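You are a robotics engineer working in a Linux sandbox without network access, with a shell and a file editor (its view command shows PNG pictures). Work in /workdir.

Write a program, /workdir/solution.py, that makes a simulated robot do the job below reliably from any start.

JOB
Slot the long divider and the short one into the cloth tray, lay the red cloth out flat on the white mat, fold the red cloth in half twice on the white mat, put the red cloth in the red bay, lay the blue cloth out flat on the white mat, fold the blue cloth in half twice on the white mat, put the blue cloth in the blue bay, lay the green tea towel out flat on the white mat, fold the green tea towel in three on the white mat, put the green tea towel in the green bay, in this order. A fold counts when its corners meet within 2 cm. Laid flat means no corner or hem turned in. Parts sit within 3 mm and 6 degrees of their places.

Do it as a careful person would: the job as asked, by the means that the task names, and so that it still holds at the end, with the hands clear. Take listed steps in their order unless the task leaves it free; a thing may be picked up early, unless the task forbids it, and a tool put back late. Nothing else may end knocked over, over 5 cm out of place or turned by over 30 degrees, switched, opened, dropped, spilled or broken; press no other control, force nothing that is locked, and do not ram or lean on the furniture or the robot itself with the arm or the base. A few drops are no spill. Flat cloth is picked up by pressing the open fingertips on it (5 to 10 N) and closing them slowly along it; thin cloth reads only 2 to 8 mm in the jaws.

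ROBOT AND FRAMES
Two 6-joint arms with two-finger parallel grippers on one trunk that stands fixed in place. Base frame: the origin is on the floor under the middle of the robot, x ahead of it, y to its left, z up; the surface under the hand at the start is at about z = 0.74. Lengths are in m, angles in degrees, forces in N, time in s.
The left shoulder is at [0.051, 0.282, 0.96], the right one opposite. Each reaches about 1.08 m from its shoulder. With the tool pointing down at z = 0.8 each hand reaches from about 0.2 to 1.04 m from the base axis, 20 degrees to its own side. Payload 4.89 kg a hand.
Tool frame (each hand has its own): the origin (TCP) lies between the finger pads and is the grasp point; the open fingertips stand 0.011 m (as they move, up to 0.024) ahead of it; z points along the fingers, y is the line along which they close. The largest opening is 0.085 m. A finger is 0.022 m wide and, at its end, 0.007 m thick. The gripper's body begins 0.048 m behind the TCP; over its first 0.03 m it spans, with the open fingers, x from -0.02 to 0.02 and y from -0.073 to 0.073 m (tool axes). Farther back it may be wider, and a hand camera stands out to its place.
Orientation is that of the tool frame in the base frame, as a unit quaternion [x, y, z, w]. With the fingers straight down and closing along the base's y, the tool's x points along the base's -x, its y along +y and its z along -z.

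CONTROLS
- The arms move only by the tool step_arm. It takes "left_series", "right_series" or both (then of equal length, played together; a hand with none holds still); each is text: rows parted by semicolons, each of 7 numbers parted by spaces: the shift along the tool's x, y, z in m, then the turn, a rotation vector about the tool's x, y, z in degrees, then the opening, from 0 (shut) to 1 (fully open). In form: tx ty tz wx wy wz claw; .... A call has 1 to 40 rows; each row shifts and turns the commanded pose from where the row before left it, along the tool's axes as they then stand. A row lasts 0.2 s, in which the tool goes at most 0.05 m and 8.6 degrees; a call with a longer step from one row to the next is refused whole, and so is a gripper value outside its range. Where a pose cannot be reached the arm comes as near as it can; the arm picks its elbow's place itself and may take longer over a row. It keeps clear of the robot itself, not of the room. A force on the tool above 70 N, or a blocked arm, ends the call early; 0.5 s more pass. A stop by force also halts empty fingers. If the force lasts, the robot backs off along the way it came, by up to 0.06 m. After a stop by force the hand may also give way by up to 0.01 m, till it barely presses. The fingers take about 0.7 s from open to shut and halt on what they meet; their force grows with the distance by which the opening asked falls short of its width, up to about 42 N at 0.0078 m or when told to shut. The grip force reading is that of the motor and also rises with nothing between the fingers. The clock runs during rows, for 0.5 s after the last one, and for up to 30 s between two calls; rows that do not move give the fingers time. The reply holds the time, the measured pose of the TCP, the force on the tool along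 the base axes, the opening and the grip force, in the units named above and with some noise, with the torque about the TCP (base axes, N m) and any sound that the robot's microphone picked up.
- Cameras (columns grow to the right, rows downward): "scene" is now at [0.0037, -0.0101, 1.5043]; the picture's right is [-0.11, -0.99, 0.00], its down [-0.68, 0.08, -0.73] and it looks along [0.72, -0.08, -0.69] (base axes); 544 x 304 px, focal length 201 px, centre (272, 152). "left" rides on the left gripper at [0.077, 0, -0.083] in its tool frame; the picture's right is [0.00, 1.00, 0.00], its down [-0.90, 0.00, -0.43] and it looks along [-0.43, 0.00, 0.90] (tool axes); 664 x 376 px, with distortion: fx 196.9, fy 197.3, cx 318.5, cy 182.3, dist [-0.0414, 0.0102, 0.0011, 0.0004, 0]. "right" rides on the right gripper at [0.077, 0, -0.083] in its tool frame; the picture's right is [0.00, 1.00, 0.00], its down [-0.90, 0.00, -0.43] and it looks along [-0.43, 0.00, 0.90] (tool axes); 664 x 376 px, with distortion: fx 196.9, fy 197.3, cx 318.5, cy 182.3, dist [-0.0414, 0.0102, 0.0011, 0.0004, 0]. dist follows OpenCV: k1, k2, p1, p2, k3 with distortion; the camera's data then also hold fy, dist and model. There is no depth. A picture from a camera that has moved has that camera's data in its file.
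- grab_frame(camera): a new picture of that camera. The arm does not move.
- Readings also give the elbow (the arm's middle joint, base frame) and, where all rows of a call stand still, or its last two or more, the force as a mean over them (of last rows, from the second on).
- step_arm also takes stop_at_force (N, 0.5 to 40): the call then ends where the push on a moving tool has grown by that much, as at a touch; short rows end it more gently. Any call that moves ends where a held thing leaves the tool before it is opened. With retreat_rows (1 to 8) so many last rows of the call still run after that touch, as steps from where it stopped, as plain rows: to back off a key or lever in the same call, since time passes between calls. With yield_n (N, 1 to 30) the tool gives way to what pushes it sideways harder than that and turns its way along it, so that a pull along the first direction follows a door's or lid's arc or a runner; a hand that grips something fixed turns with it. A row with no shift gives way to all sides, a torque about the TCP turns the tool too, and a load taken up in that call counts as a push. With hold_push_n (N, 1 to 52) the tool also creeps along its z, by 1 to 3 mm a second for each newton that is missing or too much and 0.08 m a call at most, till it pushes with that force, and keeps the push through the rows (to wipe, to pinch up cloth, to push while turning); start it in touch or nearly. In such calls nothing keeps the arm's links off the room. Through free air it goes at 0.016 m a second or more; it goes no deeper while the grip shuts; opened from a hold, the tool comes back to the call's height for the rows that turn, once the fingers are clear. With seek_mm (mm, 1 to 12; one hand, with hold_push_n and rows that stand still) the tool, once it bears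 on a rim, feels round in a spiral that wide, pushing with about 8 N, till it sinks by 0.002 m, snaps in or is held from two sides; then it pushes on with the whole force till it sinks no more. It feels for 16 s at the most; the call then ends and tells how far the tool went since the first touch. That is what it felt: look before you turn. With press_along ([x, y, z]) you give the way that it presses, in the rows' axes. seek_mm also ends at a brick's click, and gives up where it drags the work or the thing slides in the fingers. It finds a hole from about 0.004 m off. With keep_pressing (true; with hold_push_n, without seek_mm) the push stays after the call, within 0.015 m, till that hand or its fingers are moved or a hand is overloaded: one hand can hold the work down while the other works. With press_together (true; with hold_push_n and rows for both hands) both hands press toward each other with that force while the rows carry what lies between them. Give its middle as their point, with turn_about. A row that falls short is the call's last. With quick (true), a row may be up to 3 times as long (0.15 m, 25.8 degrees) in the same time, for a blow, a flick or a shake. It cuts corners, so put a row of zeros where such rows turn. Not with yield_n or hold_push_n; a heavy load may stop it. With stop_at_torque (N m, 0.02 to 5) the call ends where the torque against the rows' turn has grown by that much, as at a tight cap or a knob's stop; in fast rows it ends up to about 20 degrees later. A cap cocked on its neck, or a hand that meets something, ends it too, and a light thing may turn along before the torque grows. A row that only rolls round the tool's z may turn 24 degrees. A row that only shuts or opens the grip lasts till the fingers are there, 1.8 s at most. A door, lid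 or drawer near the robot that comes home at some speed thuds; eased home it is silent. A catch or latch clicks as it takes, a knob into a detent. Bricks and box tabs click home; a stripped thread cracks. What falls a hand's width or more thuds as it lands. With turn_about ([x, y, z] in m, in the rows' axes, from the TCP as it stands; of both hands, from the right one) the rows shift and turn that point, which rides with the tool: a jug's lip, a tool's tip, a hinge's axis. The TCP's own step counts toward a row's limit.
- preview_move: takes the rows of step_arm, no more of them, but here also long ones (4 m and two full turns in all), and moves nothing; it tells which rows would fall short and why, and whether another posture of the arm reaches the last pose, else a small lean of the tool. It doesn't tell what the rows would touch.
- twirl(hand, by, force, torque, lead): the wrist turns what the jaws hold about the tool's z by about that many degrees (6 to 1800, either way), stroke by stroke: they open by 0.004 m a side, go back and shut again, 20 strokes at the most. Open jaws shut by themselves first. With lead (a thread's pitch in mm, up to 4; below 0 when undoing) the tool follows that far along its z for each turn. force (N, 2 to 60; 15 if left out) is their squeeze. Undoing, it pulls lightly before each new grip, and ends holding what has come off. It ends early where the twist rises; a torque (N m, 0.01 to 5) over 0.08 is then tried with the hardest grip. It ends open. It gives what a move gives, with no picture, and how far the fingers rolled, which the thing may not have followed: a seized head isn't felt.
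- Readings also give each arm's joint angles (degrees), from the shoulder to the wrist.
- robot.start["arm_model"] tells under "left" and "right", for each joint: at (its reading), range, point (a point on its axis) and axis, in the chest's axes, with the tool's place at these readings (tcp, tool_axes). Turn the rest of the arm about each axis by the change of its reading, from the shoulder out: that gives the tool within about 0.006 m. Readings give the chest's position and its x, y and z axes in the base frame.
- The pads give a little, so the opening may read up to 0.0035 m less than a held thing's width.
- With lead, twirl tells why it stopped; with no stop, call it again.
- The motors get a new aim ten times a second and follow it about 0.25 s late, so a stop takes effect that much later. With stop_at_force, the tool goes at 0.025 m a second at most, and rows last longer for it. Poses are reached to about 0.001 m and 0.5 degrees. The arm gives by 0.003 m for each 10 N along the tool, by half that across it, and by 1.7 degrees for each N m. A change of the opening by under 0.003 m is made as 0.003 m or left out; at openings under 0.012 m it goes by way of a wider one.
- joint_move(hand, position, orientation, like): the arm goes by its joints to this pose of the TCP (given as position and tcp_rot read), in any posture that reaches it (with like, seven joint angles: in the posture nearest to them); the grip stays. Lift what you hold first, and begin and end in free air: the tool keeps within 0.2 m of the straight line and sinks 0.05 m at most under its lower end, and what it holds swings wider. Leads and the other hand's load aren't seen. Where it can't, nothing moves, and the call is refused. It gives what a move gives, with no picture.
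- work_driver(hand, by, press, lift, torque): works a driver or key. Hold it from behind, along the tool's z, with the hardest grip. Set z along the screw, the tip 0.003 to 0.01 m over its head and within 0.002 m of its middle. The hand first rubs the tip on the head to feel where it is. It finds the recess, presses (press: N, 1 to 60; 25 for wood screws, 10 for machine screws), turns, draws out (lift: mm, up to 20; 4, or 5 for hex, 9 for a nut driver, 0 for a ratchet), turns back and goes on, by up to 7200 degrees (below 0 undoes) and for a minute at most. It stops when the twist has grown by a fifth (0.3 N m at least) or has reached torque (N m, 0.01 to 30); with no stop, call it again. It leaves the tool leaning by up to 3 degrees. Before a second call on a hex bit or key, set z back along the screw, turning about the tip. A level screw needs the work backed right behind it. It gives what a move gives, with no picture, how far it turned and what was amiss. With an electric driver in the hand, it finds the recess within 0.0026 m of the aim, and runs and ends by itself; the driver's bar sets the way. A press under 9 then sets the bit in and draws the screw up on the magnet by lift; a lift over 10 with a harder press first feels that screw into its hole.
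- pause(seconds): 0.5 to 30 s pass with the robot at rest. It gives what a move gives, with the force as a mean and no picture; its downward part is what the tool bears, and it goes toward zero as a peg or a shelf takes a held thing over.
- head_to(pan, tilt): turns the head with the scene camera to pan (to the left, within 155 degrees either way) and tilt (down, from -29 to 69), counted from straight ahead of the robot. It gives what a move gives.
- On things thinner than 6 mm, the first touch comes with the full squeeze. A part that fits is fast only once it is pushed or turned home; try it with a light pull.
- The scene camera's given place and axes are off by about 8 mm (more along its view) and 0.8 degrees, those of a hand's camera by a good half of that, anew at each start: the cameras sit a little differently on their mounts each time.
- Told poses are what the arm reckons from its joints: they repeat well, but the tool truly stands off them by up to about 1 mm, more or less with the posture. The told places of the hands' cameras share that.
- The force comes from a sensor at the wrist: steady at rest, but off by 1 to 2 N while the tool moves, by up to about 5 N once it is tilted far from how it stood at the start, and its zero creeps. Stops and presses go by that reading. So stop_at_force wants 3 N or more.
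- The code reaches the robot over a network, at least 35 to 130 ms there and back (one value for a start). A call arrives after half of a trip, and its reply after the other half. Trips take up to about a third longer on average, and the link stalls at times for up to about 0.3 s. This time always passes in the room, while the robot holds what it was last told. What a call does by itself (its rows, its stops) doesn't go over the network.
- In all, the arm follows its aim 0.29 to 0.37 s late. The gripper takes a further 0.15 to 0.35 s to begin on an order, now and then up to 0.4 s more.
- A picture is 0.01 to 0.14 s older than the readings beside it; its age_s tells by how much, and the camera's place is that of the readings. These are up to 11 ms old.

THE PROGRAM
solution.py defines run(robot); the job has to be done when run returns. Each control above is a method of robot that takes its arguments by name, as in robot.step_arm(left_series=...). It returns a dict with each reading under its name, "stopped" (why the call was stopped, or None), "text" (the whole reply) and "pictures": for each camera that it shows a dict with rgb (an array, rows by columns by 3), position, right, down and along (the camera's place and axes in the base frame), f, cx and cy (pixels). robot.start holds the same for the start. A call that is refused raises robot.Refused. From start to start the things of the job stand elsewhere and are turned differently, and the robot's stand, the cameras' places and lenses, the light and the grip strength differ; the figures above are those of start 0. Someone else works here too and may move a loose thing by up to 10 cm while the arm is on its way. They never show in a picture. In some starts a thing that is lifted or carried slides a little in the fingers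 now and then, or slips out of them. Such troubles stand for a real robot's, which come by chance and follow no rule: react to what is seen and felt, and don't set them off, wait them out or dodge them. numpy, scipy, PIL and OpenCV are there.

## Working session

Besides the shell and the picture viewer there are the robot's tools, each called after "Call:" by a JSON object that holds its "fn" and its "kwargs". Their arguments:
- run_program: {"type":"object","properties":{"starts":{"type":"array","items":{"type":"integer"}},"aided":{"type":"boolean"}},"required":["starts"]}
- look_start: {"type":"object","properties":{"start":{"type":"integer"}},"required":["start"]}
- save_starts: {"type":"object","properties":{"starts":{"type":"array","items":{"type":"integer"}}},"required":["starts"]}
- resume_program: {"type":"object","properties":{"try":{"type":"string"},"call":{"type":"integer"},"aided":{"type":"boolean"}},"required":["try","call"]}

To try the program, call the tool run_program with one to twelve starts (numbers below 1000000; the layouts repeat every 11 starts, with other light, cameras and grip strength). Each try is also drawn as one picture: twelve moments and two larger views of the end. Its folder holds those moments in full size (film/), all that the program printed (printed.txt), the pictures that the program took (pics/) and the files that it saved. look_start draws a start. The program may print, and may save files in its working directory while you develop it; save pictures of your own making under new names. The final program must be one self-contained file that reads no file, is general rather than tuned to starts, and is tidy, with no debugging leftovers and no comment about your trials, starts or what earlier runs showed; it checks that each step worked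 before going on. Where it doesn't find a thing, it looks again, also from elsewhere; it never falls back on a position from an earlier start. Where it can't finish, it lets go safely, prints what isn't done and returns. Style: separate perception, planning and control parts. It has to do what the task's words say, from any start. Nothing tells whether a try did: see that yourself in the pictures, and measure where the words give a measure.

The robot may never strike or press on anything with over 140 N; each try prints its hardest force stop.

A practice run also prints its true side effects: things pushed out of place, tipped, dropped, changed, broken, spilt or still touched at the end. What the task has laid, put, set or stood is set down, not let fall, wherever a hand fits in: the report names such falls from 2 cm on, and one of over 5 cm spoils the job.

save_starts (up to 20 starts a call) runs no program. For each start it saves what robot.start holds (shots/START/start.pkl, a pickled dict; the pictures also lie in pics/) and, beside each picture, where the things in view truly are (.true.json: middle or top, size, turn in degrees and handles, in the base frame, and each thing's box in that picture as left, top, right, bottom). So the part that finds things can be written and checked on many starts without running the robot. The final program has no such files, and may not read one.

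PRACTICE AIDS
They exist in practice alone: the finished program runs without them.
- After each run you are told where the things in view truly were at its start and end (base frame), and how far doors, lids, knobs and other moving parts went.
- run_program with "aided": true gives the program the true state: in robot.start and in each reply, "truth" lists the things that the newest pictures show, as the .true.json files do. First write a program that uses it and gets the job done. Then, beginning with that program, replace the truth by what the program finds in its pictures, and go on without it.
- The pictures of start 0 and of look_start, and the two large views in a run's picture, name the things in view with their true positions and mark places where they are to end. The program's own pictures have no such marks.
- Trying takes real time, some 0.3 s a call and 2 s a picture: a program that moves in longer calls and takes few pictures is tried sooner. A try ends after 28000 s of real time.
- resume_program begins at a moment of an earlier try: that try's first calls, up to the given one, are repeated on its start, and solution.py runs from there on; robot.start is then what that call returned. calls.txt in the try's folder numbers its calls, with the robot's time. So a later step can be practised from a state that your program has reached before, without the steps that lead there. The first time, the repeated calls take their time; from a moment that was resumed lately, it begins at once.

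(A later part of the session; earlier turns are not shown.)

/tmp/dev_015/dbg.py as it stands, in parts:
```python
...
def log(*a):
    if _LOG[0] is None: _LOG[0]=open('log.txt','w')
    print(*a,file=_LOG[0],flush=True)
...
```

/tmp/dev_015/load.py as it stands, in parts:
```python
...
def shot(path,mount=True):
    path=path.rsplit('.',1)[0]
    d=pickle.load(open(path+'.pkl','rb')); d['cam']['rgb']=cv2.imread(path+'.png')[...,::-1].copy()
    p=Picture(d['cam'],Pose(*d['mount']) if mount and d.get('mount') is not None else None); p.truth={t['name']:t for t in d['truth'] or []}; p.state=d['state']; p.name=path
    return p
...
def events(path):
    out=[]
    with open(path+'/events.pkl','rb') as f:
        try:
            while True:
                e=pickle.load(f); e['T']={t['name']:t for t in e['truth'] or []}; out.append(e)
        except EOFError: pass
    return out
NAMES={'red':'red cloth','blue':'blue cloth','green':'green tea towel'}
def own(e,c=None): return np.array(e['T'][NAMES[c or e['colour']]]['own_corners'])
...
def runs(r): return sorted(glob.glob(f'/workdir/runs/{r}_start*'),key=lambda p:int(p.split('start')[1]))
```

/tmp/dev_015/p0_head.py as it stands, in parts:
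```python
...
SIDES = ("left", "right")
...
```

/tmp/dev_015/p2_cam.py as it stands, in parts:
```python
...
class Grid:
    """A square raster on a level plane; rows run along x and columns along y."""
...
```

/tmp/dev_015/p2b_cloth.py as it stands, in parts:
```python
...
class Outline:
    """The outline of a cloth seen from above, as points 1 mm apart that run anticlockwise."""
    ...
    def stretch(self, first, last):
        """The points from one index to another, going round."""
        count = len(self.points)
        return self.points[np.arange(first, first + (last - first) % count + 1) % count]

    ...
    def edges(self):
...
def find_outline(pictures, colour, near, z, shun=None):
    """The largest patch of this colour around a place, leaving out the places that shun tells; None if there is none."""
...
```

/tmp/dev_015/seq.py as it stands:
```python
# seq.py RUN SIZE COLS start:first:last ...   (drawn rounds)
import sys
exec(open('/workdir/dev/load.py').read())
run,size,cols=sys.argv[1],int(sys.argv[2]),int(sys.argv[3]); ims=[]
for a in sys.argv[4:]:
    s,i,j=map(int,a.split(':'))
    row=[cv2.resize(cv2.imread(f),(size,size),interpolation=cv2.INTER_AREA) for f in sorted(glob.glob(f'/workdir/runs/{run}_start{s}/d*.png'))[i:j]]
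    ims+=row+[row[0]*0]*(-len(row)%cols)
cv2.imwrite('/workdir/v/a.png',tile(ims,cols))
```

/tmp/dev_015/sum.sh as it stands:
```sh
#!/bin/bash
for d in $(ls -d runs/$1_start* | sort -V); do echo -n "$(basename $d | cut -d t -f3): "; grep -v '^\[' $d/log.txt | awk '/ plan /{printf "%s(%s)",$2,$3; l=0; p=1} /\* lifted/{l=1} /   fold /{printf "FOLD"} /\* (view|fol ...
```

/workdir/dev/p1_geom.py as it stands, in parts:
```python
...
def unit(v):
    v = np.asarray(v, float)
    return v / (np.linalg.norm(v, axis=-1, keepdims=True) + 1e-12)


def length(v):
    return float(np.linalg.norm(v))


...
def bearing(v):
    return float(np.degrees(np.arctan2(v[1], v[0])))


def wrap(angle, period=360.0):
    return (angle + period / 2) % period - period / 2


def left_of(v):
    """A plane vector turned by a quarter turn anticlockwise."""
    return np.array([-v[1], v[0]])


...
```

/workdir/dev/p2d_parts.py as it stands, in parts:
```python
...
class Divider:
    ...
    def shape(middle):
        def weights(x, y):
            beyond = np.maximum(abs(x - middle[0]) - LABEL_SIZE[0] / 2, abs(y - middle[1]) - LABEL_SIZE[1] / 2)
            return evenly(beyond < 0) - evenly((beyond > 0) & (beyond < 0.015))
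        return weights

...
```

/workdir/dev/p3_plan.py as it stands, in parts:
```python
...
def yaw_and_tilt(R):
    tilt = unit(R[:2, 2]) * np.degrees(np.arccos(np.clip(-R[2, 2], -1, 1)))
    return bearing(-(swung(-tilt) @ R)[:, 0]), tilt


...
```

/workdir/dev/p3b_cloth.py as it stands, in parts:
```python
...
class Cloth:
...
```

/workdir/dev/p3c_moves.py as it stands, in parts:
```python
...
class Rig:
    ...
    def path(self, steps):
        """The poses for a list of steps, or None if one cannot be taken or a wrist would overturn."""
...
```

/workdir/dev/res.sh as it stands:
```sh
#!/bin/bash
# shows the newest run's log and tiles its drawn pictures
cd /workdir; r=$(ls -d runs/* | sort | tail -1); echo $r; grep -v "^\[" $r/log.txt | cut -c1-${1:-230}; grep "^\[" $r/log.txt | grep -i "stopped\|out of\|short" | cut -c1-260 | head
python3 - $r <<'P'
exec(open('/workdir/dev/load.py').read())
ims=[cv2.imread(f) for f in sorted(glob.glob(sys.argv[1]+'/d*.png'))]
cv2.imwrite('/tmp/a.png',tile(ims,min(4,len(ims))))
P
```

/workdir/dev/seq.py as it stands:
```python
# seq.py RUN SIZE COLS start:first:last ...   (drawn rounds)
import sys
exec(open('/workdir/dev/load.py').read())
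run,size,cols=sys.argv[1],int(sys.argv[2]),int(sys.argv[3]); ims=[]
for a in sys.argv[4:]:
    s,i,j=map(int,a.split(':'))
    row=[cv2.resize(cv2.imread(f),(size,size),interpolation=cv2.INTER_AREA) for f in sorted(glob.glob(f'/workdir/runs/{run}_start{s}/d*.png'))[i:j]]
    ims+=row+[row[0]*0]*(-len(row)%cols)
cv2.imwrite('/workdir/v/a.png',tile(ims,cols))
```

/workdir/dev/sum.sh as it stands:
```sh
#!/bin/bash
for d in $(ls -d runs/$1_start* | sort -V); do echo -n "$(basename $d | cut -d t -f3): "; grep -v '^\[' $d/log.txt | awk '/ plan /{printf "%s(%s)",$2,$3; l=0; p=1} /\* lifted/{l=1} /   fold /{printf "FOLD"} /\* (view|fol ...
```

Call:
{"fn": "resume_program", "kwargs": {"try": "013_start15", "call": 57, "aided": true}}

```text
start 15: the program ran to its end; ended at 238 s after 56 calls; force stops 0; side effects: none; picture: runs/021_start15/film.png
truly, at the start (base frame, m): long divider middle [0.964, 0.29, 0.765], turned -94.0 degrees; short divider middle [1.058, 0.19, 0.771], turned -108.0 degrees; red cloth middle [0.724, 0.211, 0.756], its own corners [[0.654, 0.31, 0.741], [0.669, 0.197, 0.744], [0.707, 0.13, 0.743], [0.776, 0.168, 0.741]], 29% lying open; white mat top [0.74, -0.03, 0.742], turned -90.0 degrees; red bay top [0.692, -0.32, 0.744], turned -90.0 degrees; blue cloth middle [0.834, 0.261, 0.757], its own corners [[0.847, 0.238, 0.741], [0.8, 0.185, 0.749], [0.885, 0.293, 0.766], [0.883, 0.297, 0.741]], 18% lying open; blue bay top [0.692, -0.48, 0.744], turned -90.0 degrees; green tea towel middle [0.668, 0.404, 0.755], its own corners [[0.723, 0.518, 0.741], [0.706, 0.408, 0.741], [0.713, 0.331, 0.745], [0.593, 0.381, 0.741]], 30% lying open; green bay top [0.851, -0.4, 0.744], turned -90.0 degrees; red tape gun middle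 [0.764, 0.604, 0.769], turned 10.0 degrees; cloth tray middle [0.77, -0.4, 0.757], turned -90.0 degrees
truly, at the end (base frame, m): long divider middle [0.964, 0.29, 0.765], turned -94.0 degrees; short divider middle [1.058, 0.19, 0.771], turned -108.0 degrees; red cloth middle [0.723, 0.214, 0.755], its own corners [[0.64, 0.304, 0.741], [0.669, 0.197, 0.744], [0.715, 0.127, 0.743], [0.777, 0.17, 0.741]], 30% lying open; white mat top [0.74, -0.03, 0.742], turned -90.0 degrees; red bay top [0.692, -0.32, 0.744], turned -90.0 degrees; blue cloth middle [0.834, 0.261, 0.757], its own corners [[0.847, 0.238, 0.741], [0.8, 0.185, 0.749], [0.885, 0.293, 0.765], [0.883, 0.297, 0.741]], 18% lying open; blue bay top [0.692, -0.48, 0.744], turned -90.0 degrees; green tea towel middle [0.842, -0.412, 0.757], its own corners [[0.767, -0.477, 0.745], [0.842, -0.261, 0.75], [0.744, -0.436, 0.745], [0.865, -0.517, 0.75]], 30% lying open; green bay top [0.851, -0.4, 0.744], turned -90.0 degrees; cloth tray middle [0.77, -0.4, 0.757], turned -90.0 degrees
truly, parts that move: brown carton right wall turns from 90 (shut) to 0 (open) degrees: 2 at the start, 2 to 2 on the way, 2 at the end; brown carton right bottom flap turns from 90 (shut) to 0 (open) degrees: -0 at the start, -0 to -0 on the way, -0 at the end; brown carton right top flap turns from 90 (shut) to 0 (open) degrees: -0 at the start, -0 to -0 on the way, -0 at the end; brown carton back wall turns from 90 (shut) to 0 (open) degrees: 178 at the start, 178 to 178 on the way, 178 at the end; brown carton back bottom flap turns from 90 (shut) to 0 (open) degrees: 0 at the start, 0 to 0 on the way, 0 at the end; brown carton back top flap turns from 90 (shut) to 0 (open) degrees: 0 at the start, 0 to 0 on the way, 0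 at the end
```

```bash
cd /workdir; bash dev/res.sh
```

```text
runs/021_start15
    * start green open 0.94 [[0.92, 0.089, 0.741], [0.914, -0.141, 0.755], [0.58, -0.146, 0.741], [0.601, 0.079, 0.751]] sides [0.231 0.334 0.226 0.319] top 0.761
    * twisted green open 0.77 [[0.911, -0.137, 0.741], [0.696, -0.219, 0.757], [0.587, -0.028, 0.741], [0.735, 0.124, 0.752]] sides [0.231 0.22  0.212 0.315] top 0.771
    * twisted green open 0.68 [[0.878, -0.152, 0.743], [0.65, -0.181, 0.757], [0.609, -0.016, 0.749], [0.737, 0.124, 0.754]] sides [0.23 0.17 0.19 0.31] top 0.778
zplan 0.09309148832668085
zplan 1.7225372339051668
    * pinched green open 0.69 [[0.88, -0.146, 0.743], [0.642, -0.163, 0.758], [0.593, -0.01, 0.743], [0.753, 0.118, 0.751]] sides [0.239 0.161 0.205 0.293] top 0.773
   step 2 [ 0.724 -0.012]
    * z green open 0.44 [[0.846, -0.052, 0.743], [0.612, -0.08, 0.768], [0.593, -0.01, 0.743], [0.753, 0.118, 0.751]] sides [0.237 0.077 0.205 0.194] top 0.825
   step 4 [0.699 0.057]
    * z green open 0.35 [[0.832, -0.014, 0.744], [0.592, -0.036, 0.761], [0.591, -0.005, 0.741], [0.753, 0.118, 0.751]] sides [0.242 0.037 0.204 0.154] top 0.799
   step 5 [0.69  0.081]
    * z green open 0.32 [[0.825, -0.001, 0.743], [0.586, -0.02, 0.751], [0.588, 0.003, 0.741], [0.753, 0.118, 0.751]] sides [0.24  0.025 0.201 0.139] top 0.783
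   step 6 [0.687 0.092]
    * z green open 0.31 [[0.821, 0.009, 0.743], [0.582, -0.013, 0.752], [0.586, 0.008, 0.741], [0.753, 0.12, 0.749]] sides [0.24  0.024 0.201 0.13 ] top 0.78
    * zdone green open 0.31 [[0.821, 0.006, 0.743], [0.583, -0.015, 0.754], [0.587, 0.006, 0.741], [0.755, 0.124, 0.752]] sides [0.239 0.025 0.206 0.136] top 0.78
stow 0.3549826369612799 Step(middle=array([ 0.852, -0.308]), z=np.float64(0.755), spin=-111.38498452431224, tilt=(0.0, 0.0)) ['right']
    * pinched green open 0.3 [[0.807, -0.003, 0.743], [0.595, -0.006, 0.754], [0.596, 0.009, 0.743], [0.754, 0.123, 0.751]] sides [0.212 0.019 0.195 0.137] top 0.774
    * hang green open 0.12 [[0.68, -0.035, 0.857], [0.657, 0.016, 1.003], [0.71, -0.043, 0.85], [0.689, 0.012, 0.754]] sides [0.156 0.172 0.113 0.114] top 1.04
      rel [[-4, -23, -9], [-27, 28, 137], [26, -30, -16], [5, 24, -112]] max 79
    * laid green open 0.28 [[0.766, -0.469, 0.745], [0.839, -0.279, 0.747], [0.744, -0.43, 0.746], [0.865, -0.516, 0.751]] sides [0.204 0.178 0.149 0.11 ] top 0.8
      rel [[-38, -45, -2], [35, 144, 0], [-60, -7, -1], [61, -93, 4]] max 238
    * stowed green open 0.3 [[0.767, -0.477, 0.745], [0.842, -0.261, 0.75], [0.744, -0.436, 0.745], [0.865, -0.517, 0.75]] sides [0.229 0.201 0.146 0.106] top 0.799
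      rel [[-37, -54, -3], [37, 162, 2], [-60, -13, -3], [60, -94, 2]] max 257
real 386.8376865386963
```

View /tmp/a.png

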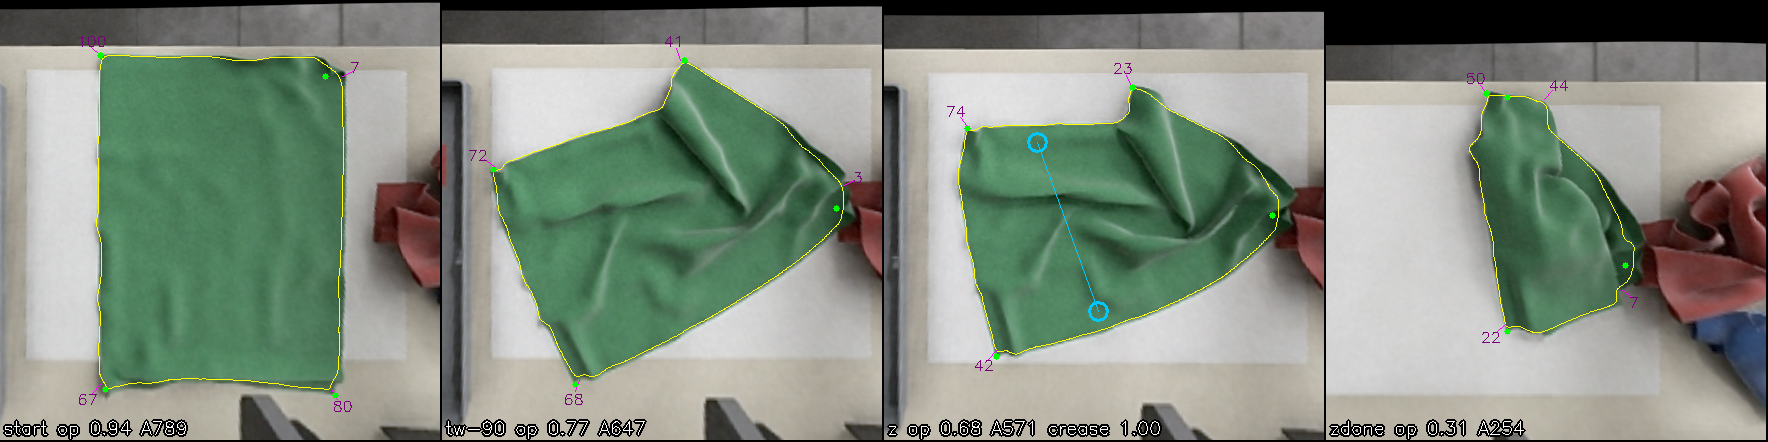

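```bash
cd /workdir; cat > dev/mkset.py <<'E'
# mkset.py RUN...  -> /workdir/sets/RUN.pkl with outlines and truth of all two-hand views
exec(open('/workdir/dev/load.py').read())
from multiprocessing import Pool
def one(r):
    out=[]; E=events(r)
    for k,e in enumerate(E):
        if e['ev']!='view' or NAMES[e['colour']] not in e['T']: continue
        fs=[f"{r}/g{e['n']-1:04d}_left.png",f"{r}/g{e['n']:04d}_right.png"]
        if not all(map(os.path.exists,fs)): continue
        P=[shot(f) for f in fs]; t=e['T'][NAMES[e['colour']]]; my=[x for x in E if 'white mat' in x['T']][0]['T']['white mat']['top'][1]
        o=find_outline(P,e['colour'],np.array(t['centre'][:2]),0.745,lambda p:p[...,1]<my-0.215)
        if o is None: continue
        out.append(dict(run=r,n=e['n'],colour=e['colour'],mask=np.packbits(o.mask),centre=np.array(t['centre'][:2]),whole=o.whole,own=np.array(t['own_corners']),op=t['lies_open'],top=t['top_z'],files=fs,my=my,cal=P[0].pose is not P[0].told))
    return out
if __name__=='__main__':
  os.makedirs('sets',exist_ok=True)
  for run in sys.argv[1:]:
    with Pool(2) as p: D=sum(p.map(one,runs(run)),[])
    pickle.dump(D,open(f'sets/{run}.pkl','wb')); print(run,len(D),sum(d['cal'] for d in D),[sum(d['colour']==c for d in D) for c in NAMES])
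E
time python3 dev/mkset.py 011 012 013; grep -h "stop" runs/01[12]_start*/log.txt | cut -c1-330 | head -8
```

```text
[65] step_arm  7s t=214.7 l:[ 0.594 -0.061  0.873] o=0.0 F=[0.1, -0.2, 0.3] r:[ 0.746 -0.296  0.872] o=0.004 F=[-0.3, -0.3, -0.1] stopped in row 4 (left hand): the held thing left the tool; the commanded pose is now the measured one
[18] step_arm  7s t=72.8 l:[0.74  0.099 0.959] o=0.0024 F=[0.3, -2.6, -0.1] r:[ 0.739 -0.194  0.959] o=0.0032 F=[0.0, 2.3, -0.3] stopped in row 4 (right hand): the force on the tool changed by as much as was asked; the commanded pose now lies on the row's line, as far along as the tool got
[25] step_arm  5s t=84.6 l:[ 0.842 -0.051  0.882] o=0.0 F=[0.5, 0.7, -0.2] r:[ 0.773 -0.227  0.88 ] o=0.0019 F=[-0.8, 0.1, -0.1] stopped in row 4 (left hand): the held thing left the tool; the commanded pose is now the measured one
[66] step_arm  11s t=239.6 l:[ 0.642 -0.088  0.991] o=0.0016 F=[-0.2, -2.3, -0.1] r:[ 0.642 -0.474  0.99 ] o=0.002 F=[0.2, 2.8, 0.3] stopped in row 8 (right hand): the force on the tool changed by as much as was asked; the commanded pose now lies on the row's line, as far along as the tool got
[60] step_arm  5s t=201.9 l:[0.813 0.04  0.86 ] o=0.0047 F=[0.6, 0.6, -0.3] r:[ 0.81  -0.078  0.861] o=0.0 F=[0.5, -0.5, -0.8] stopped in row 4 (right hand): the held thing left the tool; the commanded pose is now the measured one
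[26] step_arm  5s t=85.0 l:[0.769 0.08  0.854] o=0.002 F=[0.2, 0.1, -0.7] r:[ 0.716 -0.107  0.854] o=0.0 F=[0.2, 0.4, -0.4] stopped in row 3 (right hand): the held thing left the tool; the commanded pose is now the measured one
[62] step_arm  4s t=193.1 l:[0.673 0.068 0.874] o=0.0 F=[-0.2, 0.0, -0.3] r:[ 0.673 -0.136  0.874] o=0.0023 F=[0.2, 0.4, -0.3] stopped in row 4 (left hand): the held thing left the tool; the commanded pose is now the measured one
[36] step_arm  6s t=103.8 l:[ 0.655 -0.288  0.869] o=0.0 F=[0.3, -0.8, -0.8] r:[ 0.681 -0.425  0.868] o=0.0024 F=[0.3, -0.4, -0.3] stopped in row 4 (left hand): the held thing left the tool; the commanded pose is now the measured onemultiprocessing.pool.RemoteTraceback: 
"""
Traceback (most recent call last):
  File "/workdir/dev/mkset.py", line 5, in one
    out=[]; E=events(r)
              ~~~~~~^^^
  File "<string>", line 26, in events
FileNotFoundError: [Errno 2] No such file or directory: '/workdir/runs/011_start0/events.pkl'
"""

The above exception was the direct cause of the following exception:

Traceback (most recent call last):
  File "/workdir/dev/mkset.py", line 18, in <module>
    with Pool(2) as p: D=sum(p.map(one,runs(run)),[])
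                             ~~~~~^^^^^^^^^^^^^^^
FileNotFoundError: [Errno 2] No such file or directory: '/workdir/runs/011_start0/events.pkl'

real	0m0.351s
user	0m0.513s
sys	0m0.020s
```

```bash
cd /workdir; time python3 dev/mkset.py 012 013; grep -h "as much as" runs/01[12]_start*/log.txt | wc -l;  grep -h "left the tool" runs/013_start*/log.txt | wc -l; grep -h " plan " runs/013_start*/log.txt | wc -l; grep -A3 -h "as much as" runs/01[12]_start*/log.txt | grep -c "left the tool"
```

```text
15
36
319
0multiprocessing.pool.RemoteTraceback: 
"""
Traceback (most recent call last):
  File "/workdir/dev/mkset.py", line 5, in one
    out=[]; E=events(r)
              ~~~~~~^^^
  File "<string>", line 26, in events
FileNotFoundError: [Errno 2] No such file or directory: '/workdir/runs/012_start2/events.pkl'
"""

The above exception was the direct cause of the following exception:

Traceback (most recent call last):
  File "/workdir/dev/mkset.py", line 18, in <module>
    with Pool(2) as p: D=sum(p.map(one,runs(run)),[])
                             ~~~~~^^^^^^^^^^^^^^^
FileNotFoundError: [Errno 2] No such file or directory: '/workdir/runs/012_start2/events.pkl'

real	0m0.453s
user	0m0.637s
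sys	0m0.023s
```

```bash
cd /workdir; cat > dev/mkset.py <<'E'
# mkset.py RUN...  -> /workdir/sets/RUN.pkl with outlines and truth of all two-hand views
exec(open('/workdir/dev/load.py').read())
from multiprocessing import Pool
def one(r):
    out=[]; my=None
    for f in sorted(glob.glob(r+'/g*_left.png')):
        n=int(f[-13:-9])+1; fs=[f,f"{r}/g{n:04d}_right.png"]
        if not os.path.exists(fs[1]): continue
        P=[shot(f) for f in fs]; T=P[1].truth; pos=[np.array(P[1].state[s+'_position']) for s in SIDES]
        if 'white mat' in T: my=T['white mat']['top'][1]
        if n<4 or min(pos[0][2],pos[1][2])<0.98 or my is None or min(P[1].state[s+'_opening'] for s in SIDES)<0.08: continue
        cs=[c for c in NAMES if NAMES[c] in T]
        if not cs: continue
        c=min(cs,key=lambda c:length((np.array(T[NAMES[c]]['centre'])-(pos[0]+pos[1])/2)[:2])); t=T[NAMES[c]]
        o=find_outline(P,c,np.array(t['centre'][:2]),0.745,lambda p:p[...,1]<my-0.215)
        if o is None: continue
        out.append(dict(run=r,n=n,colour=c,mask=np.packbits(o.mask),centre=np.array(t['centre'][:2]),whole=o.whole,own=np.array(t['own_corners']),op=t['lies_open'],top=t['top_z'],files=fs,my=my,cal=P[0].pose is not P[0].told))
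    return out
if __name__=='__main__':
  os.makedirs('sets',exist_ok=True)
  for run in sys.argv[1:]:
    with Pool(2) as p: D=sum(p.map(one,runs(run)),[])
    pickle.dump(D,open(f'sets/{run}.pkl','wb')); print(run,len(D),sum(d['cal'] for d in D),[sum(d['colour']==c for d in D) for c in NAMES])
E
time python3 dev/mkset.py 011 012 013
cat >> dev/load.py <<'E'
def dataset(*names):
    D=sum((pickle.load(open(f'/workdir/sets/{n}.pkl','rb')) for n in names),[])
    for d in D:
        g=Grid(d['centre'],0.3,0.001); d['o']=Outline(np.unpackbits(d['mask']).reshape(600,600)>0,g,d['whole'])
        d['C']=Cloth('',d['colour'],0.345 if d['colour']=='green' else 0.245,0.245)
    return D
E
```

```text
011 74 0 [42, 14, 18]
012 252 252 [247, 0, 5]
013 352 352 [166, 0, 186]
real	0m55.321s
user	1m28.008s
sys	0m10.723s
```

```bash
cd /workdir; cat > /tmp/h1.py <<'E'
exec(open('/workdir/dev/load.py').read())
D=dataset('011','012','013'); D=[d for d in D if d['op']>0.33]
def turning(P,s):
    a,b=unit(P-np.roll(P,s,0)),unit(np.roll(P,-s,0)-P)
    return np.degrees(np.arctan2(a[:,0]*b[:,1]-a[:,1]*b[:,0],(a*b).sum(1)))
def verts(o):
    P=o.points; t=turning(P,22); sh=turning(P,9); m=t+0.5*sh
    return [int(i) for i in np.flatnonzero((m==ndimage.maximum_filter1d(m,41,mode='wrap'))&(t>28))]
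rows=[];miss=0;tot=0;V=[]
for n,d in enumerate(D):
    o=d['o'];P=o.points;N=len(P);v=verts(o); own=d['own'][:,:2]; C=d['C']
    T={s:turning(P,s) for s in (9,22,45)}
    lab=[(int(np.argmin(np.linalg.norm(own-P[i],axis=1))),np.linalg.norm(own-P[i],axis=1).min()) for i in v]
    for i,l in zip(v,lab): V.append((l[1]<0.018,T[9][i],T[22][i],T[45][i],d['op']))
    on=np.array([np.linalg.norm(P-c,axis=1).min()<0.012 for c in own])
    tot+=on.sum(); miss+=sum(on[k] and min(length(P[i]-own[k]) for i in v)>0.02 for k in range(4))
    for (i,li),(j,lj) in itertools.permutations(zip(v,lab),2):
        S=o.stretch(i,j); dd=length(P[j]-P[i])
        if dd<0.12 or len(S)*0.001>1.35*dd: continue
        u=unit(P[j]-P[i]); dev=(S-P[i])@left_of(u)
        if abs(dev).max()>0.045: continue
        a1=wrap(bearing(P[(i-45)%N]-P[i])-bearing(u)); a2=wrap(bearing(-u)-bearing(P[(j+45)%N]-P[j]))
        y=max(li[1],lj[1])<0.025 and (li[0]-lj[0])%2==1
        rows.append(dict(n=n,y=y,d=dd,arc=len(S)*0.001,out=-dev.min(),dent=dev.max(),a=(a1%360,a2%360),t9=(T[9][i],T[9][j]),t22=(T[22][i],T[22][j]),g=d['colour']=='green',f=o.area/C.long/C.short,i=i,j=j,depth=((P-P[i])@left_of(u)).max(),one=min(li[1],lj[1])<0.02))
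print(len(D),'corners on outline',tot,'missed',miss,'pairs',len(rows),sum(r['y'] for r in rows))
V=np.array(V); 
for lo,hi in zip(range(20,160,15),range(35,175,15)):
    k=(V[:,2]>=lo)&(V[:,2]<hi)&(V[:,4]<0.85); k2=(V[:,1]>=lo)&(V[:,1]<hi)&(V[:,4]<0.85); print(lo,k.sum(),V[k,0].mean().round(2),'| t9',k2.sum(),V[k2,0].mean().round(2))
pickle.dump(rows,open('/tmp/rows.pkl','wb'))
R=[r for r in rows if r['f']<0.82]
def hist(name,fn,edges,R=R):
    x=np.array([fn(r) for r in R]);y=np.array([r['y'] for r in R]); print(name,' '.join(f"{lo}:{y[(x>=lo)&(x<hi)].sum()}/{((x>=lo)&(x<hi)).sum()}" for lo,hi in zip(edges,edges[1:])))
hist('d sq',lambda r:r['d']*1000,[120,160,180,200,210,220,230,240,250,260,280,400],[r for r in R if not r['g']])
hist('d tw',lambda r:r['d']*1000,[120,160,180,200,210,220,230,240,250,260,280,300,320,340,360,400],[r for r in R if r['g']])
R2=[r for r in R if 0.18<r['d']<0.255 or r['g'] and 0.28<r['d']<0.355]
hist('arc',lambda r:r['arc']*1000,[180,200,210,220,230,240,250,260,270,280,300,400],R2)
hist('out',lambda r:r['out']*1000,[0,3,6,10,15,20,30,45],R2)
hist('dent',lambda r:r['dent']*1000,[0,3,6,10,15,20,30,45],R2)
hist('amax',lambda r:max(r['a']),[0,60,75,90,100,110,120,130,150,200],R2)
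hist('amin',lambda r:min(r['a']),[0,30,45,60,75,90,100,110,120,130,150,200],R2)
hist('t22min',lambda r:min(r['t22']),[28,40,50,60,70,80,90,100,180],R2)
hist('t9min',lambda r:min(r['t9']),[0,28,40,50,60,70,80,90,100,180],R2)
hist('depth',lambda r:r['depth']*1000,[0,100,130,160,190,220,250,300,400],R2)
E
time python3 /tmp/h1.py 2>&1 | grep -v Warn
```

```text
571 corners on outline 1747 missed 203 pairs 2768 1026
20 258 0.04 | t9 440 0.09
35 504 0.11 | t9 504 0.25
50 375 0.37 | t9 588 0.56
65 543 0.59 | t9 505 0.68
80 471 0.7 | t9 148 0.72
95 123 0.81 | t9 80 0.82
110 55 0.91 | t9 49 0.88
125 63 0.94 | t9 32 0.94
140 26 0.96 | t9 11 0.82
155 12 0.92 | t9 4 0.75
d sq 120:37/228 160:27/124 180:66/161 200:45/78 210:67/102 220:92/145 230:67/147 240:16/76 250:0/14 260:0/29 280:0/74
d tw 120:15/202 160:13/159 180:51/179 200:29/61 210:13/61 220:8/67 230:3/35 240:4/40 250:4/29 260:7/68 280:15/63 300:15/58 320:10/21 340:0/4 360:0/2
arc 180:58/160 200:74/141 210:64/122 220:71/150 230:108/188 240:60/206 250:19/87 260:4/59 270:4/31 280:6/35 300:34/134
out 0:86/193 3:94/176 6:133/222 10:77/152 15:38/105 20:51/192 30:23/273
dent 0:319/836 3:59/138 6:41/99 10:34/69 15:22/61 20:9/58 30:18/52
amax 0:0/0 60:6/18 75:58/117 90:183/341 100:103/266 110:83/194 120:31/143 130:36/169 150:2/61
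amin 0:5/16 30:51/104 45:86/173 60:65/211 75:184/417 90:87/233 100:17/71 110:7/54 120:0/23 130:0/11 150:0/0
t22min 28:51/312 40:74/283 50:87/184 60:83/165 70:136/241 80:62/110 90:8/15 100:1/3
t9min 0:14/220 28:106/320 40:94/246 50:115/220 60:109/211 70:47/66 80:16/25 90:1/4 100:0/1
depth 0:7/32 100:38/149 130:25/137 160:75/198 190:179/396 220:135/273 250:26/94 300:17/34
real	0m1.685s
user	0m1.752s
sys	0m0.243s
```

```bash
cd /workdir; cat > /tmp/h2.py <<'E'
import pickle,numpy as np,collections
from scipy import optimize
rows=pickle.load(open('/tmp/rows.pkl','rb')); R=[r for r in rows if r['f']<0.82]
y=np.array([r['y'] for r in R]); n=np.array([r['n'] for r in R])
def ev(s,name):
    hit=tot=0
    for k in np.unique(n):
        m=n==k
        if y[m].any(): tot+=1; hit+=y[m][np.argmax(s[m])]
    o=np.argsort(-s); print(name,hit,'/',tot,'of',len(np.unique(n)),'| calib',[(round(float(s[c].mean()),2),round(float(y[c].mean()),2)) for c in np.array_split(o[:1200],10)])
pc=lambda t:np.interp(t,[30,45,70,110],[0.1,0.3,0.8,1.0])
def lenf(r):
    f=lambda L:np.interp(r['d']/L,[0.5,0.8,0.98,1.05],[0.25,1,1,0.03])
    return f(0.245) if not r['g'] else max(f(0.245)*0.8,f(0.345)*(r['d']>0.25))
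ev(np.array([pc(r['t22'][0])*pc(r['t22'][1])*lenf(r)*np.interp(r['out'],[0.01,0.04],[1,0.15]) for r in R]),'hand')
ev(np.array([pc(r['t22'][0]*.5+r['t9'][0]*.65)*pc(r['t22'][1]*.5+r['t9'][1]*.65)*lenf(r)*np.interp(r['out'],[0.01,0.04],[1,0.15]) for r in R]),'hand9')
def feats(r):
    return [1,np.log(lenf(r)),r['out']*50,r['dent']*50,min(r['t22'])/50,max(r['t22'])/50,min(r['t9'])/50,max(r['t9'])/50,max(r['a'])/50,min(r['a'])/50,r['depth']*10,r['g'],r['f'],r['arc']/r['d']*5]
X=np.array([feats(r) for r in R],float)
w=optimize.minimize(lambda w:np.logaddexp(0,-(2*y-1)*(X@w)).sum()+0.1*w@w,np.zeros(X.shape[1])).x
print(dict(zip('1 len out dent t22min t22max t9min t9max amax amin depth g f arc'.split(),w.round(2)))); ev(1/(1+np.exp(-X@w)),'logit')
E
python3 /tmp/h2.py
```

```text
hand 256 / 325 of 450 | calib [(0.81, 0.74), (0.71, 0.7), (0.62, 0.6), (0.51, 0.45), (0.4, 0.45), (0.31, 0.38), (0.25, 0.38), (0.21, 0.36), (0.17, 0.31), (0.13, 0.17)]
hand9 255 / 325 of 450 | calib [(0.84, 0.8), (0.74, 0.64), (0.65, 0.62), (0.55, 0.53), (0.44, 0.41), (0.35, 0.39), (0.28, 0.38), (0.23, 0.33), (0.19, 0.29), (0.15, 0.2)]
{'1': np.float64(-0.44), 'len': np.float64(2.17), 'out': np.float64(-1.75), 'dent': np.float64(0.26), 't22min': np.float64(-0.68), 't22max': np.float64(0.98), 't9min': np.float64(1.23), 't9max': np.float64(-0.32), 'amax': np.float64(-2.13), 'amin': np.float64(-0.33), 'depth': np.float64(1.19), 'g': np.float64(-0.63), 'f': np.float64(-0.69), 'arc': np.float64(0.59)}
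logit 255 / 325 of 450 | calib [(0.88, 0.93), (0.75, 0.78), (0.65, 0.65), (0.56, 0.49), (0.46, 0.41), (0.39, 0.31), (0.32, 0.41), (0.26, 0.3), (0.2, 0.28), (0.16, 0.1)]
```

```bash
cd /workdir; cat > /tmp/h3.py <<'E'
exec(open('/workdir/dev/load.py').read())
import collections
S=collections.defaultdict(lambda:[0,0,0]); L=[]
for r in runs('013'):
    E=events(r)
    for k,e in enumerate(E):
        if e['ev']!='plan': continue
        seq=[]
        for x in E[k+1:]:
            seq.append(x)
            if x['ev']=='done': break
        lifted=[x for x in seq if x['ev']=='lifted']; laid=[x for x in seq if x['ev']=='laid']
        sides=list(e['spots']); key=(e['var']['pinch'],e['var']['press']); S[key][0]+=1
        if not lifted: S[key][1]+=1; L.append((r[-7:],e['n'],key,e['hold']['kind'],np.round(e['hold']['places'],2).tolist(),[np.round(yaw_and_tilt(R)[1]).tolist() for p,R in e['spots'].values()]))
        elif laid and min(laid[0]['open'][s] for s in sides)<0.0006: S[key][2]+=1
for k in sorted(S): print(k,S[k])
for l in L:
    if l[2][0] in 'BD': print(l)
E
python3 /tmp/h3.py
```

```text
('A', 2.5) [42, 7, 0]
('A', 5.0) [35, 10, 1]
('B', 2.5) [37, 6, 0]
('B', 5.0) [36, 2, 2]
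('C', 2.5) [35, 9, 2]
('C', 5.0) [22, 4, 0]
('D', 2.5) [28, 12, 0]
('D', 5.0) [29, 3, 2]
('E', 2.5) [28, 5, 0]
('E', 5.0) [27, 3, 2]
('_start3', 38, ('D', 2.5), 'part', [[0.79, -0.18], [0.76, 0.04]], [[0.0, 0.0], [0.0, 0.0]])
('_start3', 59, ('B', 2.5), 'part', [[0.76, -0.18], [0.73, 0.03]], [[0.0, 0.0], [0.0, 0.0]])
('_start3', 66, ('D', 5.0), 'part', [[0.74, -0.18], [0.72, -0.02]], [[0.0, 0.0], [0.0, 0.0]])
('_start3', 73, ('D', 2.5), 'part', [[0.73, -0.18], [0.72, 0.02]], [[0.0, 0.0], [0.0, 0.0]])
('_start3', 87, ('D', 2.5), 'part', [[0.71, -0.19], [0.7, -0.02]], [[0.0, 0.0], [0.0, 0.0]])
('_start3', 115, ('D', 2.5), 'part', [[0.67, -0.19], [0.68, 0.01]], [[0.0, 0.0], [0.0, 0.0]])
('_start3', 122, ('B', 5.0), 'part', [[0.65, -0.19], [0.67, 0.01]], [[0.0, 0.0], [0.0, 0.0]])
('_start7', 28, ('D', 2.5), 'one', [[0.64, 0.4]], [[0.0, 0.0]])
('_start8', 286, ('B', 2.5), 'part', [[0.65, 0.08], [0.64, -0.07]], [[0.0, 0.0], [0.0, 0.0]])
('_start9', 63, ('D', 2.5), 'part', [[0.61, -0.42], [0.62, -0.28]], [[0.0, 0.0], [0.0, 0.0]])
('_start9', 140, ('D', 2.5), 'part', [[0.65, -0.17], [0.78, -0.27]], [[0.0, 0.0], [-8.0, 6.0]])
('_start9', 169, ('B', 2.5), 'part', [[0.82, -0.33], [0.7, -0.23]], [[-8.0, 6.0], [8.0, -6.0]])
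('_start9', 237, ('B', 2.5), 'part', [[0.78, -0.35], [0.7, -0.28]], [[-15.0, 13.0], [15.0, -13.0]])
('_start9', 254, ('B', 5.0), 'one', [[0.81, -0.36]], [[0.0, 0.0]])
('_start9', 263, ('D', 5.0), 'one', [[0.68, -0.28]], [[0.0, 0.0]])
('_start9', 300, ('D', 2.5), 'one', [[0.73, -0.35]], [[0.0, 0.0]])
('_start9', 326, ('D', 5.0), 'one', [[0.69, -0.37]], [[0.0, 0.0]])
('_start9', 335, ('B', 2.5), 'one', [[0.68, -0.36]], [[0.0, 0.0]])
('_start9', 344, ('D', 2.5), 'part', [[0.68, -0.34], [0.8, -0.37]], [[18.0, -9.0], [-10.0, 2.0]])
('_start9', 353, ('D', 2.5), 'part', [[0.75, -0.23], [0.84, -0.3]], [[8.0, -6.0], [-16.0, 12.0]])
('_start9', 371, ('B', 2.5), 'one', [[0.73, -0.27]], [[0.0, 0.0]])
('start10', 45, ('D', 2.5), 'part', [[0.8, -0.17], [0.77, -0.01]], [[0.0, 0.0], [0.0, 0.0]])
('start15', 185, ('D', 2.5), 'part', [[0.86, 0.04], [0.66, 0.04]], [[10.0, 0.0], [20.0, 0.0]])
```

```bash
cd /workdir; bash dev/sum.sh 012 | cut -c1-250; for s in 1 6; do grep -v grab_frame runs/012_start$s/log.txt | sed -n '14,34p' | cut -c1-250; echo; done; python3 dev/seq.py 012 250 8 1:0:8 6:0:8 9:0:8; cp v/a.png /tmp/a.png
```

```text
0:  0.27 one(0.5) 0.45 ends(0.39) 0.49 part(0.96) 0.5 part(0.77) 0.47 part(0.5) 0.47 ends(0.41) 0.48 ends(0.24) 0.5 ends(0.24) 0.47 ends(0.15) 0.45 ends(0.14) 0.42 ends(0.11) 0.43 ends(0.11) 0.43 ends(0.18) 0.45 ends(0.18) 0.46 part(0.29) 0.66 hem(0.
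1:  0.24 one(0.47) 0.42 part(0.17) 0.42 ends(0.21) 0.36 one(0.08) 0.3 one(0.1) 0.26 one(0.06) 0.3 part(0.3) 0.27 part(0.57) 0.34 one(0.16)X 0.23 one(0.09) 0.35 one(0.06) 0.31 ends(0.11) 0.49 ends(0.1) 0.53 hem(0.19) 0.34 part(0.19) 0.62 part(0.56) 0.
2:  0.29 one(0.34) 0.38 ends(0.39) 0.63 hem(1.95) 0.85 hem(2.16) 0.4 ends(0.3) 0.51 hem(1.13) 0.91 hem(0.94) 0.94 crease(f1) 0.53 crease(f2/0.5/0.015) 0.28 edge(st/0.5/0.00) 0.27  0.27 part(0.22) 0.3 part(0.4) 0.25 one(0.49) 0.5 hem(0.41) 0.5 part(0.
3:  0.29 one(0.39) 0.38 part(0.51) 0.68 hem(3.39) 0.68 hem(1.78)X 0.7 hem(1.4)X 0.71 hem(0.94)X 0.71 part(1.01)X 0.72 hem(1.58)X 0.71 part(0.68)X 0.72 ends(0.44) 0.38 part(0.33) 0.76 part(0.44) 0.84 part(0.55) 0.8 hem(2.62) 0.93 hem(2.55) 0.89 hem(1.
4:  0.29 one(0.41) 0.38 part(0.53) 0.82 hem(3.04) 0.9 hem(2.31) 0.9 hem(1.76) 0.95 crease(f1) 0.51 crease(f2/0.5/0.015) 0.26 edge(st/0.65/0.00) 0.26  0.26 part(0.64) 0.26 part(0.61) 0.26 part(0.3) 0.26 one(0.2) 0.25 part(0.36) 0.25 part(0.36) 0.25 pa
5:  0.2 one(0.46) 0.46 part(0.92) 0.69 hem(2.68) 0.9 hem(2.61) 0.94 crease(f1) 0.49 crease(f2/1.0/0.035) 0.24 edge(st/0.5/0.03) 0.24  0.24 one(0.21) 0.49 hem(2.01) 0.55 hem(1.9) 0.48 part(0.63) 0.69 part(0.67) 0.83 hem(1.88) 0.91 hem(1.84) 0.95 creas
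6:  0.33 one(0.51) 0.45 part(0.17) 0.68 part(0.58) 0.64 part(0.43) 0.63 part(0.24) 0.82 part(0.39) 0.8 part(0.32) 0.46 part(0.22) 0.41 one(0.09) 0.43 part(0.12) 0.76 part(0.15) 0.43 ends(0.17) 0.51 one(0.1) 0.46 hem(0.43) 0.62 part(0.8) 0.66 part(0.4
7:  0.26 one(0.46) 0.33 ends(0.4) 0.4 ends(0.33) 0.38 part(0.73) 0.53 hem(1.76) 0.61 part(0.69) 0.6 part(0.52) 0.57 part(0.6) 0.9 hem(3.59) 0.9 hem(1.83) 0.45 hem(1.13)X 0.46 part(0.99) 0.62 part(0.69) 0.56 ends(0.43) 0.46 part(0.17) 0.48 part(0.39) 
8:  0.32 one(0.51) 0.51 part(0.95) 0.62 part(0.74) 0.8 hem(3.21) 0.95 crease(f1) 0.51 crease(f2/0.5/0.015) 0.28 edge(st/0.65/0.00) 0.26  0.26 one(0.22) 0.26 part(0.21) 0.22 part(0.38) 0.24 part(0.47) 0.24 one(0.19) 0.42 ends(0.42) 0.47 part(0.44) 0.4
9:  0.32 one(0.48) 0.49 ends(0.4) 0.48 ends(0.33) 0.49 part(0.88)X 0.48 part(0.65) 0.33 part(0.26)X 0.37 ends(0.25) 0.32 one(0.16)X 0.31 ends(0.23) 0.46 part(0.29) 0.31 part(0.54)X 0.41 one(0.17)X 0.41 part(0.52) 0.41 one(0.12)X 0.42 part(0.16)X 0.24
10:  0.25 one(0.42) 0.46 ends(0.43) 0.45 ends(0.31) 0.45 ends(0.23) 0.45 ends(0.17) 0.46 ends(0.18) 0.44 ends(0.17) 0.45 ends(0.18) 0.49 part(0.5) 0.68 hem(2.08) 0.94 crease(f1) 0.5 crease(f2/1.0/0.035) 0.27 edge(st/0.5/0.03) 0.27  0.27 one(0.16) 0.2
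[22] step_arm  2s t=41.1 r:[ 0.771 -0.459  1.   ] o=0.0853 F=[-0.6, 0.0, 0.1] 
[24] step_arm  2s t=44.3 r:[ 0.771 -0.399  0.861] o=0.0853 F=[-0.6, 0.3, 0.8] 
[26] step_arm  1s t=45.9 r:[ 0.771 -0.52   0.86 ] o=0.0853 F=[-0.3, 0.4, 0.7] 
[28] step_arm  2s t=49.1 r:[ 0.67  -0.499  0.86 ] o=0.0853 F=[-0.4, -0.1, 0.1] 
[30] step_arm  1s t=51.2 r:[ 0.771 -0.339  0.84 ] o=0.0853 F=[-0.4, -0.5, 0.2] 
[32] step_arm  3s t=56.2 r:[ 0.77  -0.459  0.861] o=0.0853 F=[-0.8, 0.5, 0.2] 
[34] step_arm  3s t=61.2 r:[ 0.481 -0.36   1.02 ] o=0.0853 F=[-0.6, 0.4, 0.2] 
[35] step_arm  2s t=64.3 l:[0.86  0.019 1.001] o=0.0853 F=[-1.0, -1.0, 1.3] 
[37] step_arm  2s t=67.2 l:[0.861 0.221 1.   ] o=0.0853 F=[-0.1, 0.7, 0.0] 
[39] step_arm  1s t=69.7 l:[0.902 0.122 0.901] o=0.0853 F=[-0.8, 0.1, -0.2] 
[41] step_arm  2s t=73.3 l:[0.721 0.264 1.031] o=0.0853 F=[-0.8, 0.3, -0.1] r:[ 0.721 -0.005  1.033] o=0.0853 F=[-1.1, -0.4, 0.2] 
    * view red open 0.24 [[0.671, 0.212, 0.747], [0.681, 0.101, 0.744], [0.679, 0.032, 0.743], [0.71, 0.114, 0.79]] sides [0.111 0.069 0.099 0.114] top 0.809
   plan one 0.47 cost 0.15 spin 51 draw -91 ['right']
[44] step_arm  2s t=76.9 l:[0.479 0.36  1.021] o=0.0853 F=[-0.1, -0.6, 0.1] 
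[45] step_arm  3s t=80.2 r:[0.702 0.048 0.78 ] o=0.0336 F=[-0.5, 0.3, 1.1] 
[46] step_arm  3s t=81.9 r:[0.701 0.048 0.767] o=0.0336 F=[-0.8, -0.5, 4.4] 
[47] step_arm  9s t=85.7 r:[0.701 0.048 0.768] o=0.0023 F=[-0.8, -0.6, 7.1] 
[48] step_arm  16s t=90.4 r:[0.743 0.053 1.099] o=0.0023 F=[-0.4, 0.5, 0.6] 
    * lifted red open 0.14 [[0.681, 0.192, 0.787], [0.735, 0.025, 0.86], [0.742, 0.031, 1.088], [0.682, 0.097, 0.885]] sides [0.19  0.228 0.222 0.136] top 1.088
[49] step_arm  19s t=94.9 r:[ 0.74  -0.253  0.774] o=0.0023 F=[-1.0, -0.1, 1.1] 
    * laid red open 0.41 [[0.692, 0.072, 0.747], [0.785, -0.11, 0.743], [0.739, -0.275, 0.764], [0.664, -0.059, 0.743]] sides [0.204 0.173 0.23  0.134] top 0.767

[22] step_arm  2s t=42.4 r:[ 0.771 -0.612  1.001] o=0.0852 F=[0.0, -0.7, 0.6] 
[24] step_arm  2s t=45.7 r:[ 0.77  -0.55   0.861] o=0.0852 F=[-0.1, -0.3, 0.5] 
[26] step_arm  1s t=47.3 r:[ 0.77  -0.671  0.859] o=0.0852 F=[0.2, 0.1, 0.2] 
[28] step_arm  2s t=50.7 r:[ 0.67  -0.651  0.861] o=0.0852 F=[0.2, 0.4, 0.2] 
[30] step_arm  2s t=53.6 r:[ 0.77  -0.492  0.84 ] o=0.0852 F=[0.0, 0.2, 0.5] 
[32] step_arm  3s t=59.5 r:[ 0.77 -0.61  0.86] o=0.0852 F=[0.3, -1.3, 0.4] 
[34] step_arm  3s t=64.7 r:[ 0.479 -0.36   1.019] o=0.0852 F=[0.2, 0.0, 0.3] 
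[35] step_arm  3s t=69.0 l:[ 0.86 -0.13  1.  ] o=0.0852 F=[-0.2, -0.5, -1.6] 
[37] step_arm  1s t=71.1 l:[0.862 0.069 1.001] o=0.0852 F=[-0.2, 0.2, -0.1] 
[39] step_arm  1s t=72.9 l:[ 0.899 -0.03   0.899] o=0.0852 F=[-0.6, 0.2, -1.1] 
[41] step_arm  2s t=76.2 l:[0.721 0.114 1.031] o=0.0852 F=[-0.3, -0.3, -0.4] r:[ 0.721 -0.155  1.031] o=0.0852 F=[0.4, -0.5, 0.6] 
    * view red open 0.33 [[0.688, 0.043, 0.741], [0.663, -0.018, 0.741], [0.669, -0.131, 0.743], [0.793, -0.049, 0.747]] sides [0.066 0.113 0.149 0.14 ] top 0.795
   plan one 0.51 cost 0.1 spin 40 draw -90 ['right']
[44] step_arm  2s t=79.5 l:[0.48 0.36 1.02] o=0.0852 F=[0.2, -0.1, 0.0] 
[45] step_arm  2s t=82.8 r:[ 0.687 -0.109  0.78 ] o=0.0341 F=[-0.1, 0.1, 0.6] 
[46] step_arm  3s t=84.5 r:[ 0.688 -0.109  0.766] o=0.0345 F=[-0.2, -0.6, 3.9] 
[47] step_arm  22s t=93.5 r:[ 0.688 -0.109  0.767] o=0.0023 F=[-0.5, -0.1, 6.5] 
[48] step_arm  17s t=97.9 r:[ 0.741 -0.098  1.098] o=0.0023 F=[0.2, 0.2, -0.8] 
    * lifted red open 0.12 [[0.702, 0.018, 0.808], [0.734, -0.107, 0.879], [0.742, -0.125, 1.089], [0.734, -0.117, 0.882]] sides [0.147 0.211 0.207 0.157] top 1.089
[49] step_arm  18s t=102.4 r:[ 0.741 -0.403  0.775] o=0.0023 F=[-0.2, 0.2, 0.5] 
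    * laid red open 0.44 [[0.7, -0.107, 0.748], [0.749, -0.259, 0.743], [0.743, -0.43, 0.766], [0.809, -0.282, 0.743]] sides [0.16  0.173 0.164 0.206] top 0.767
```

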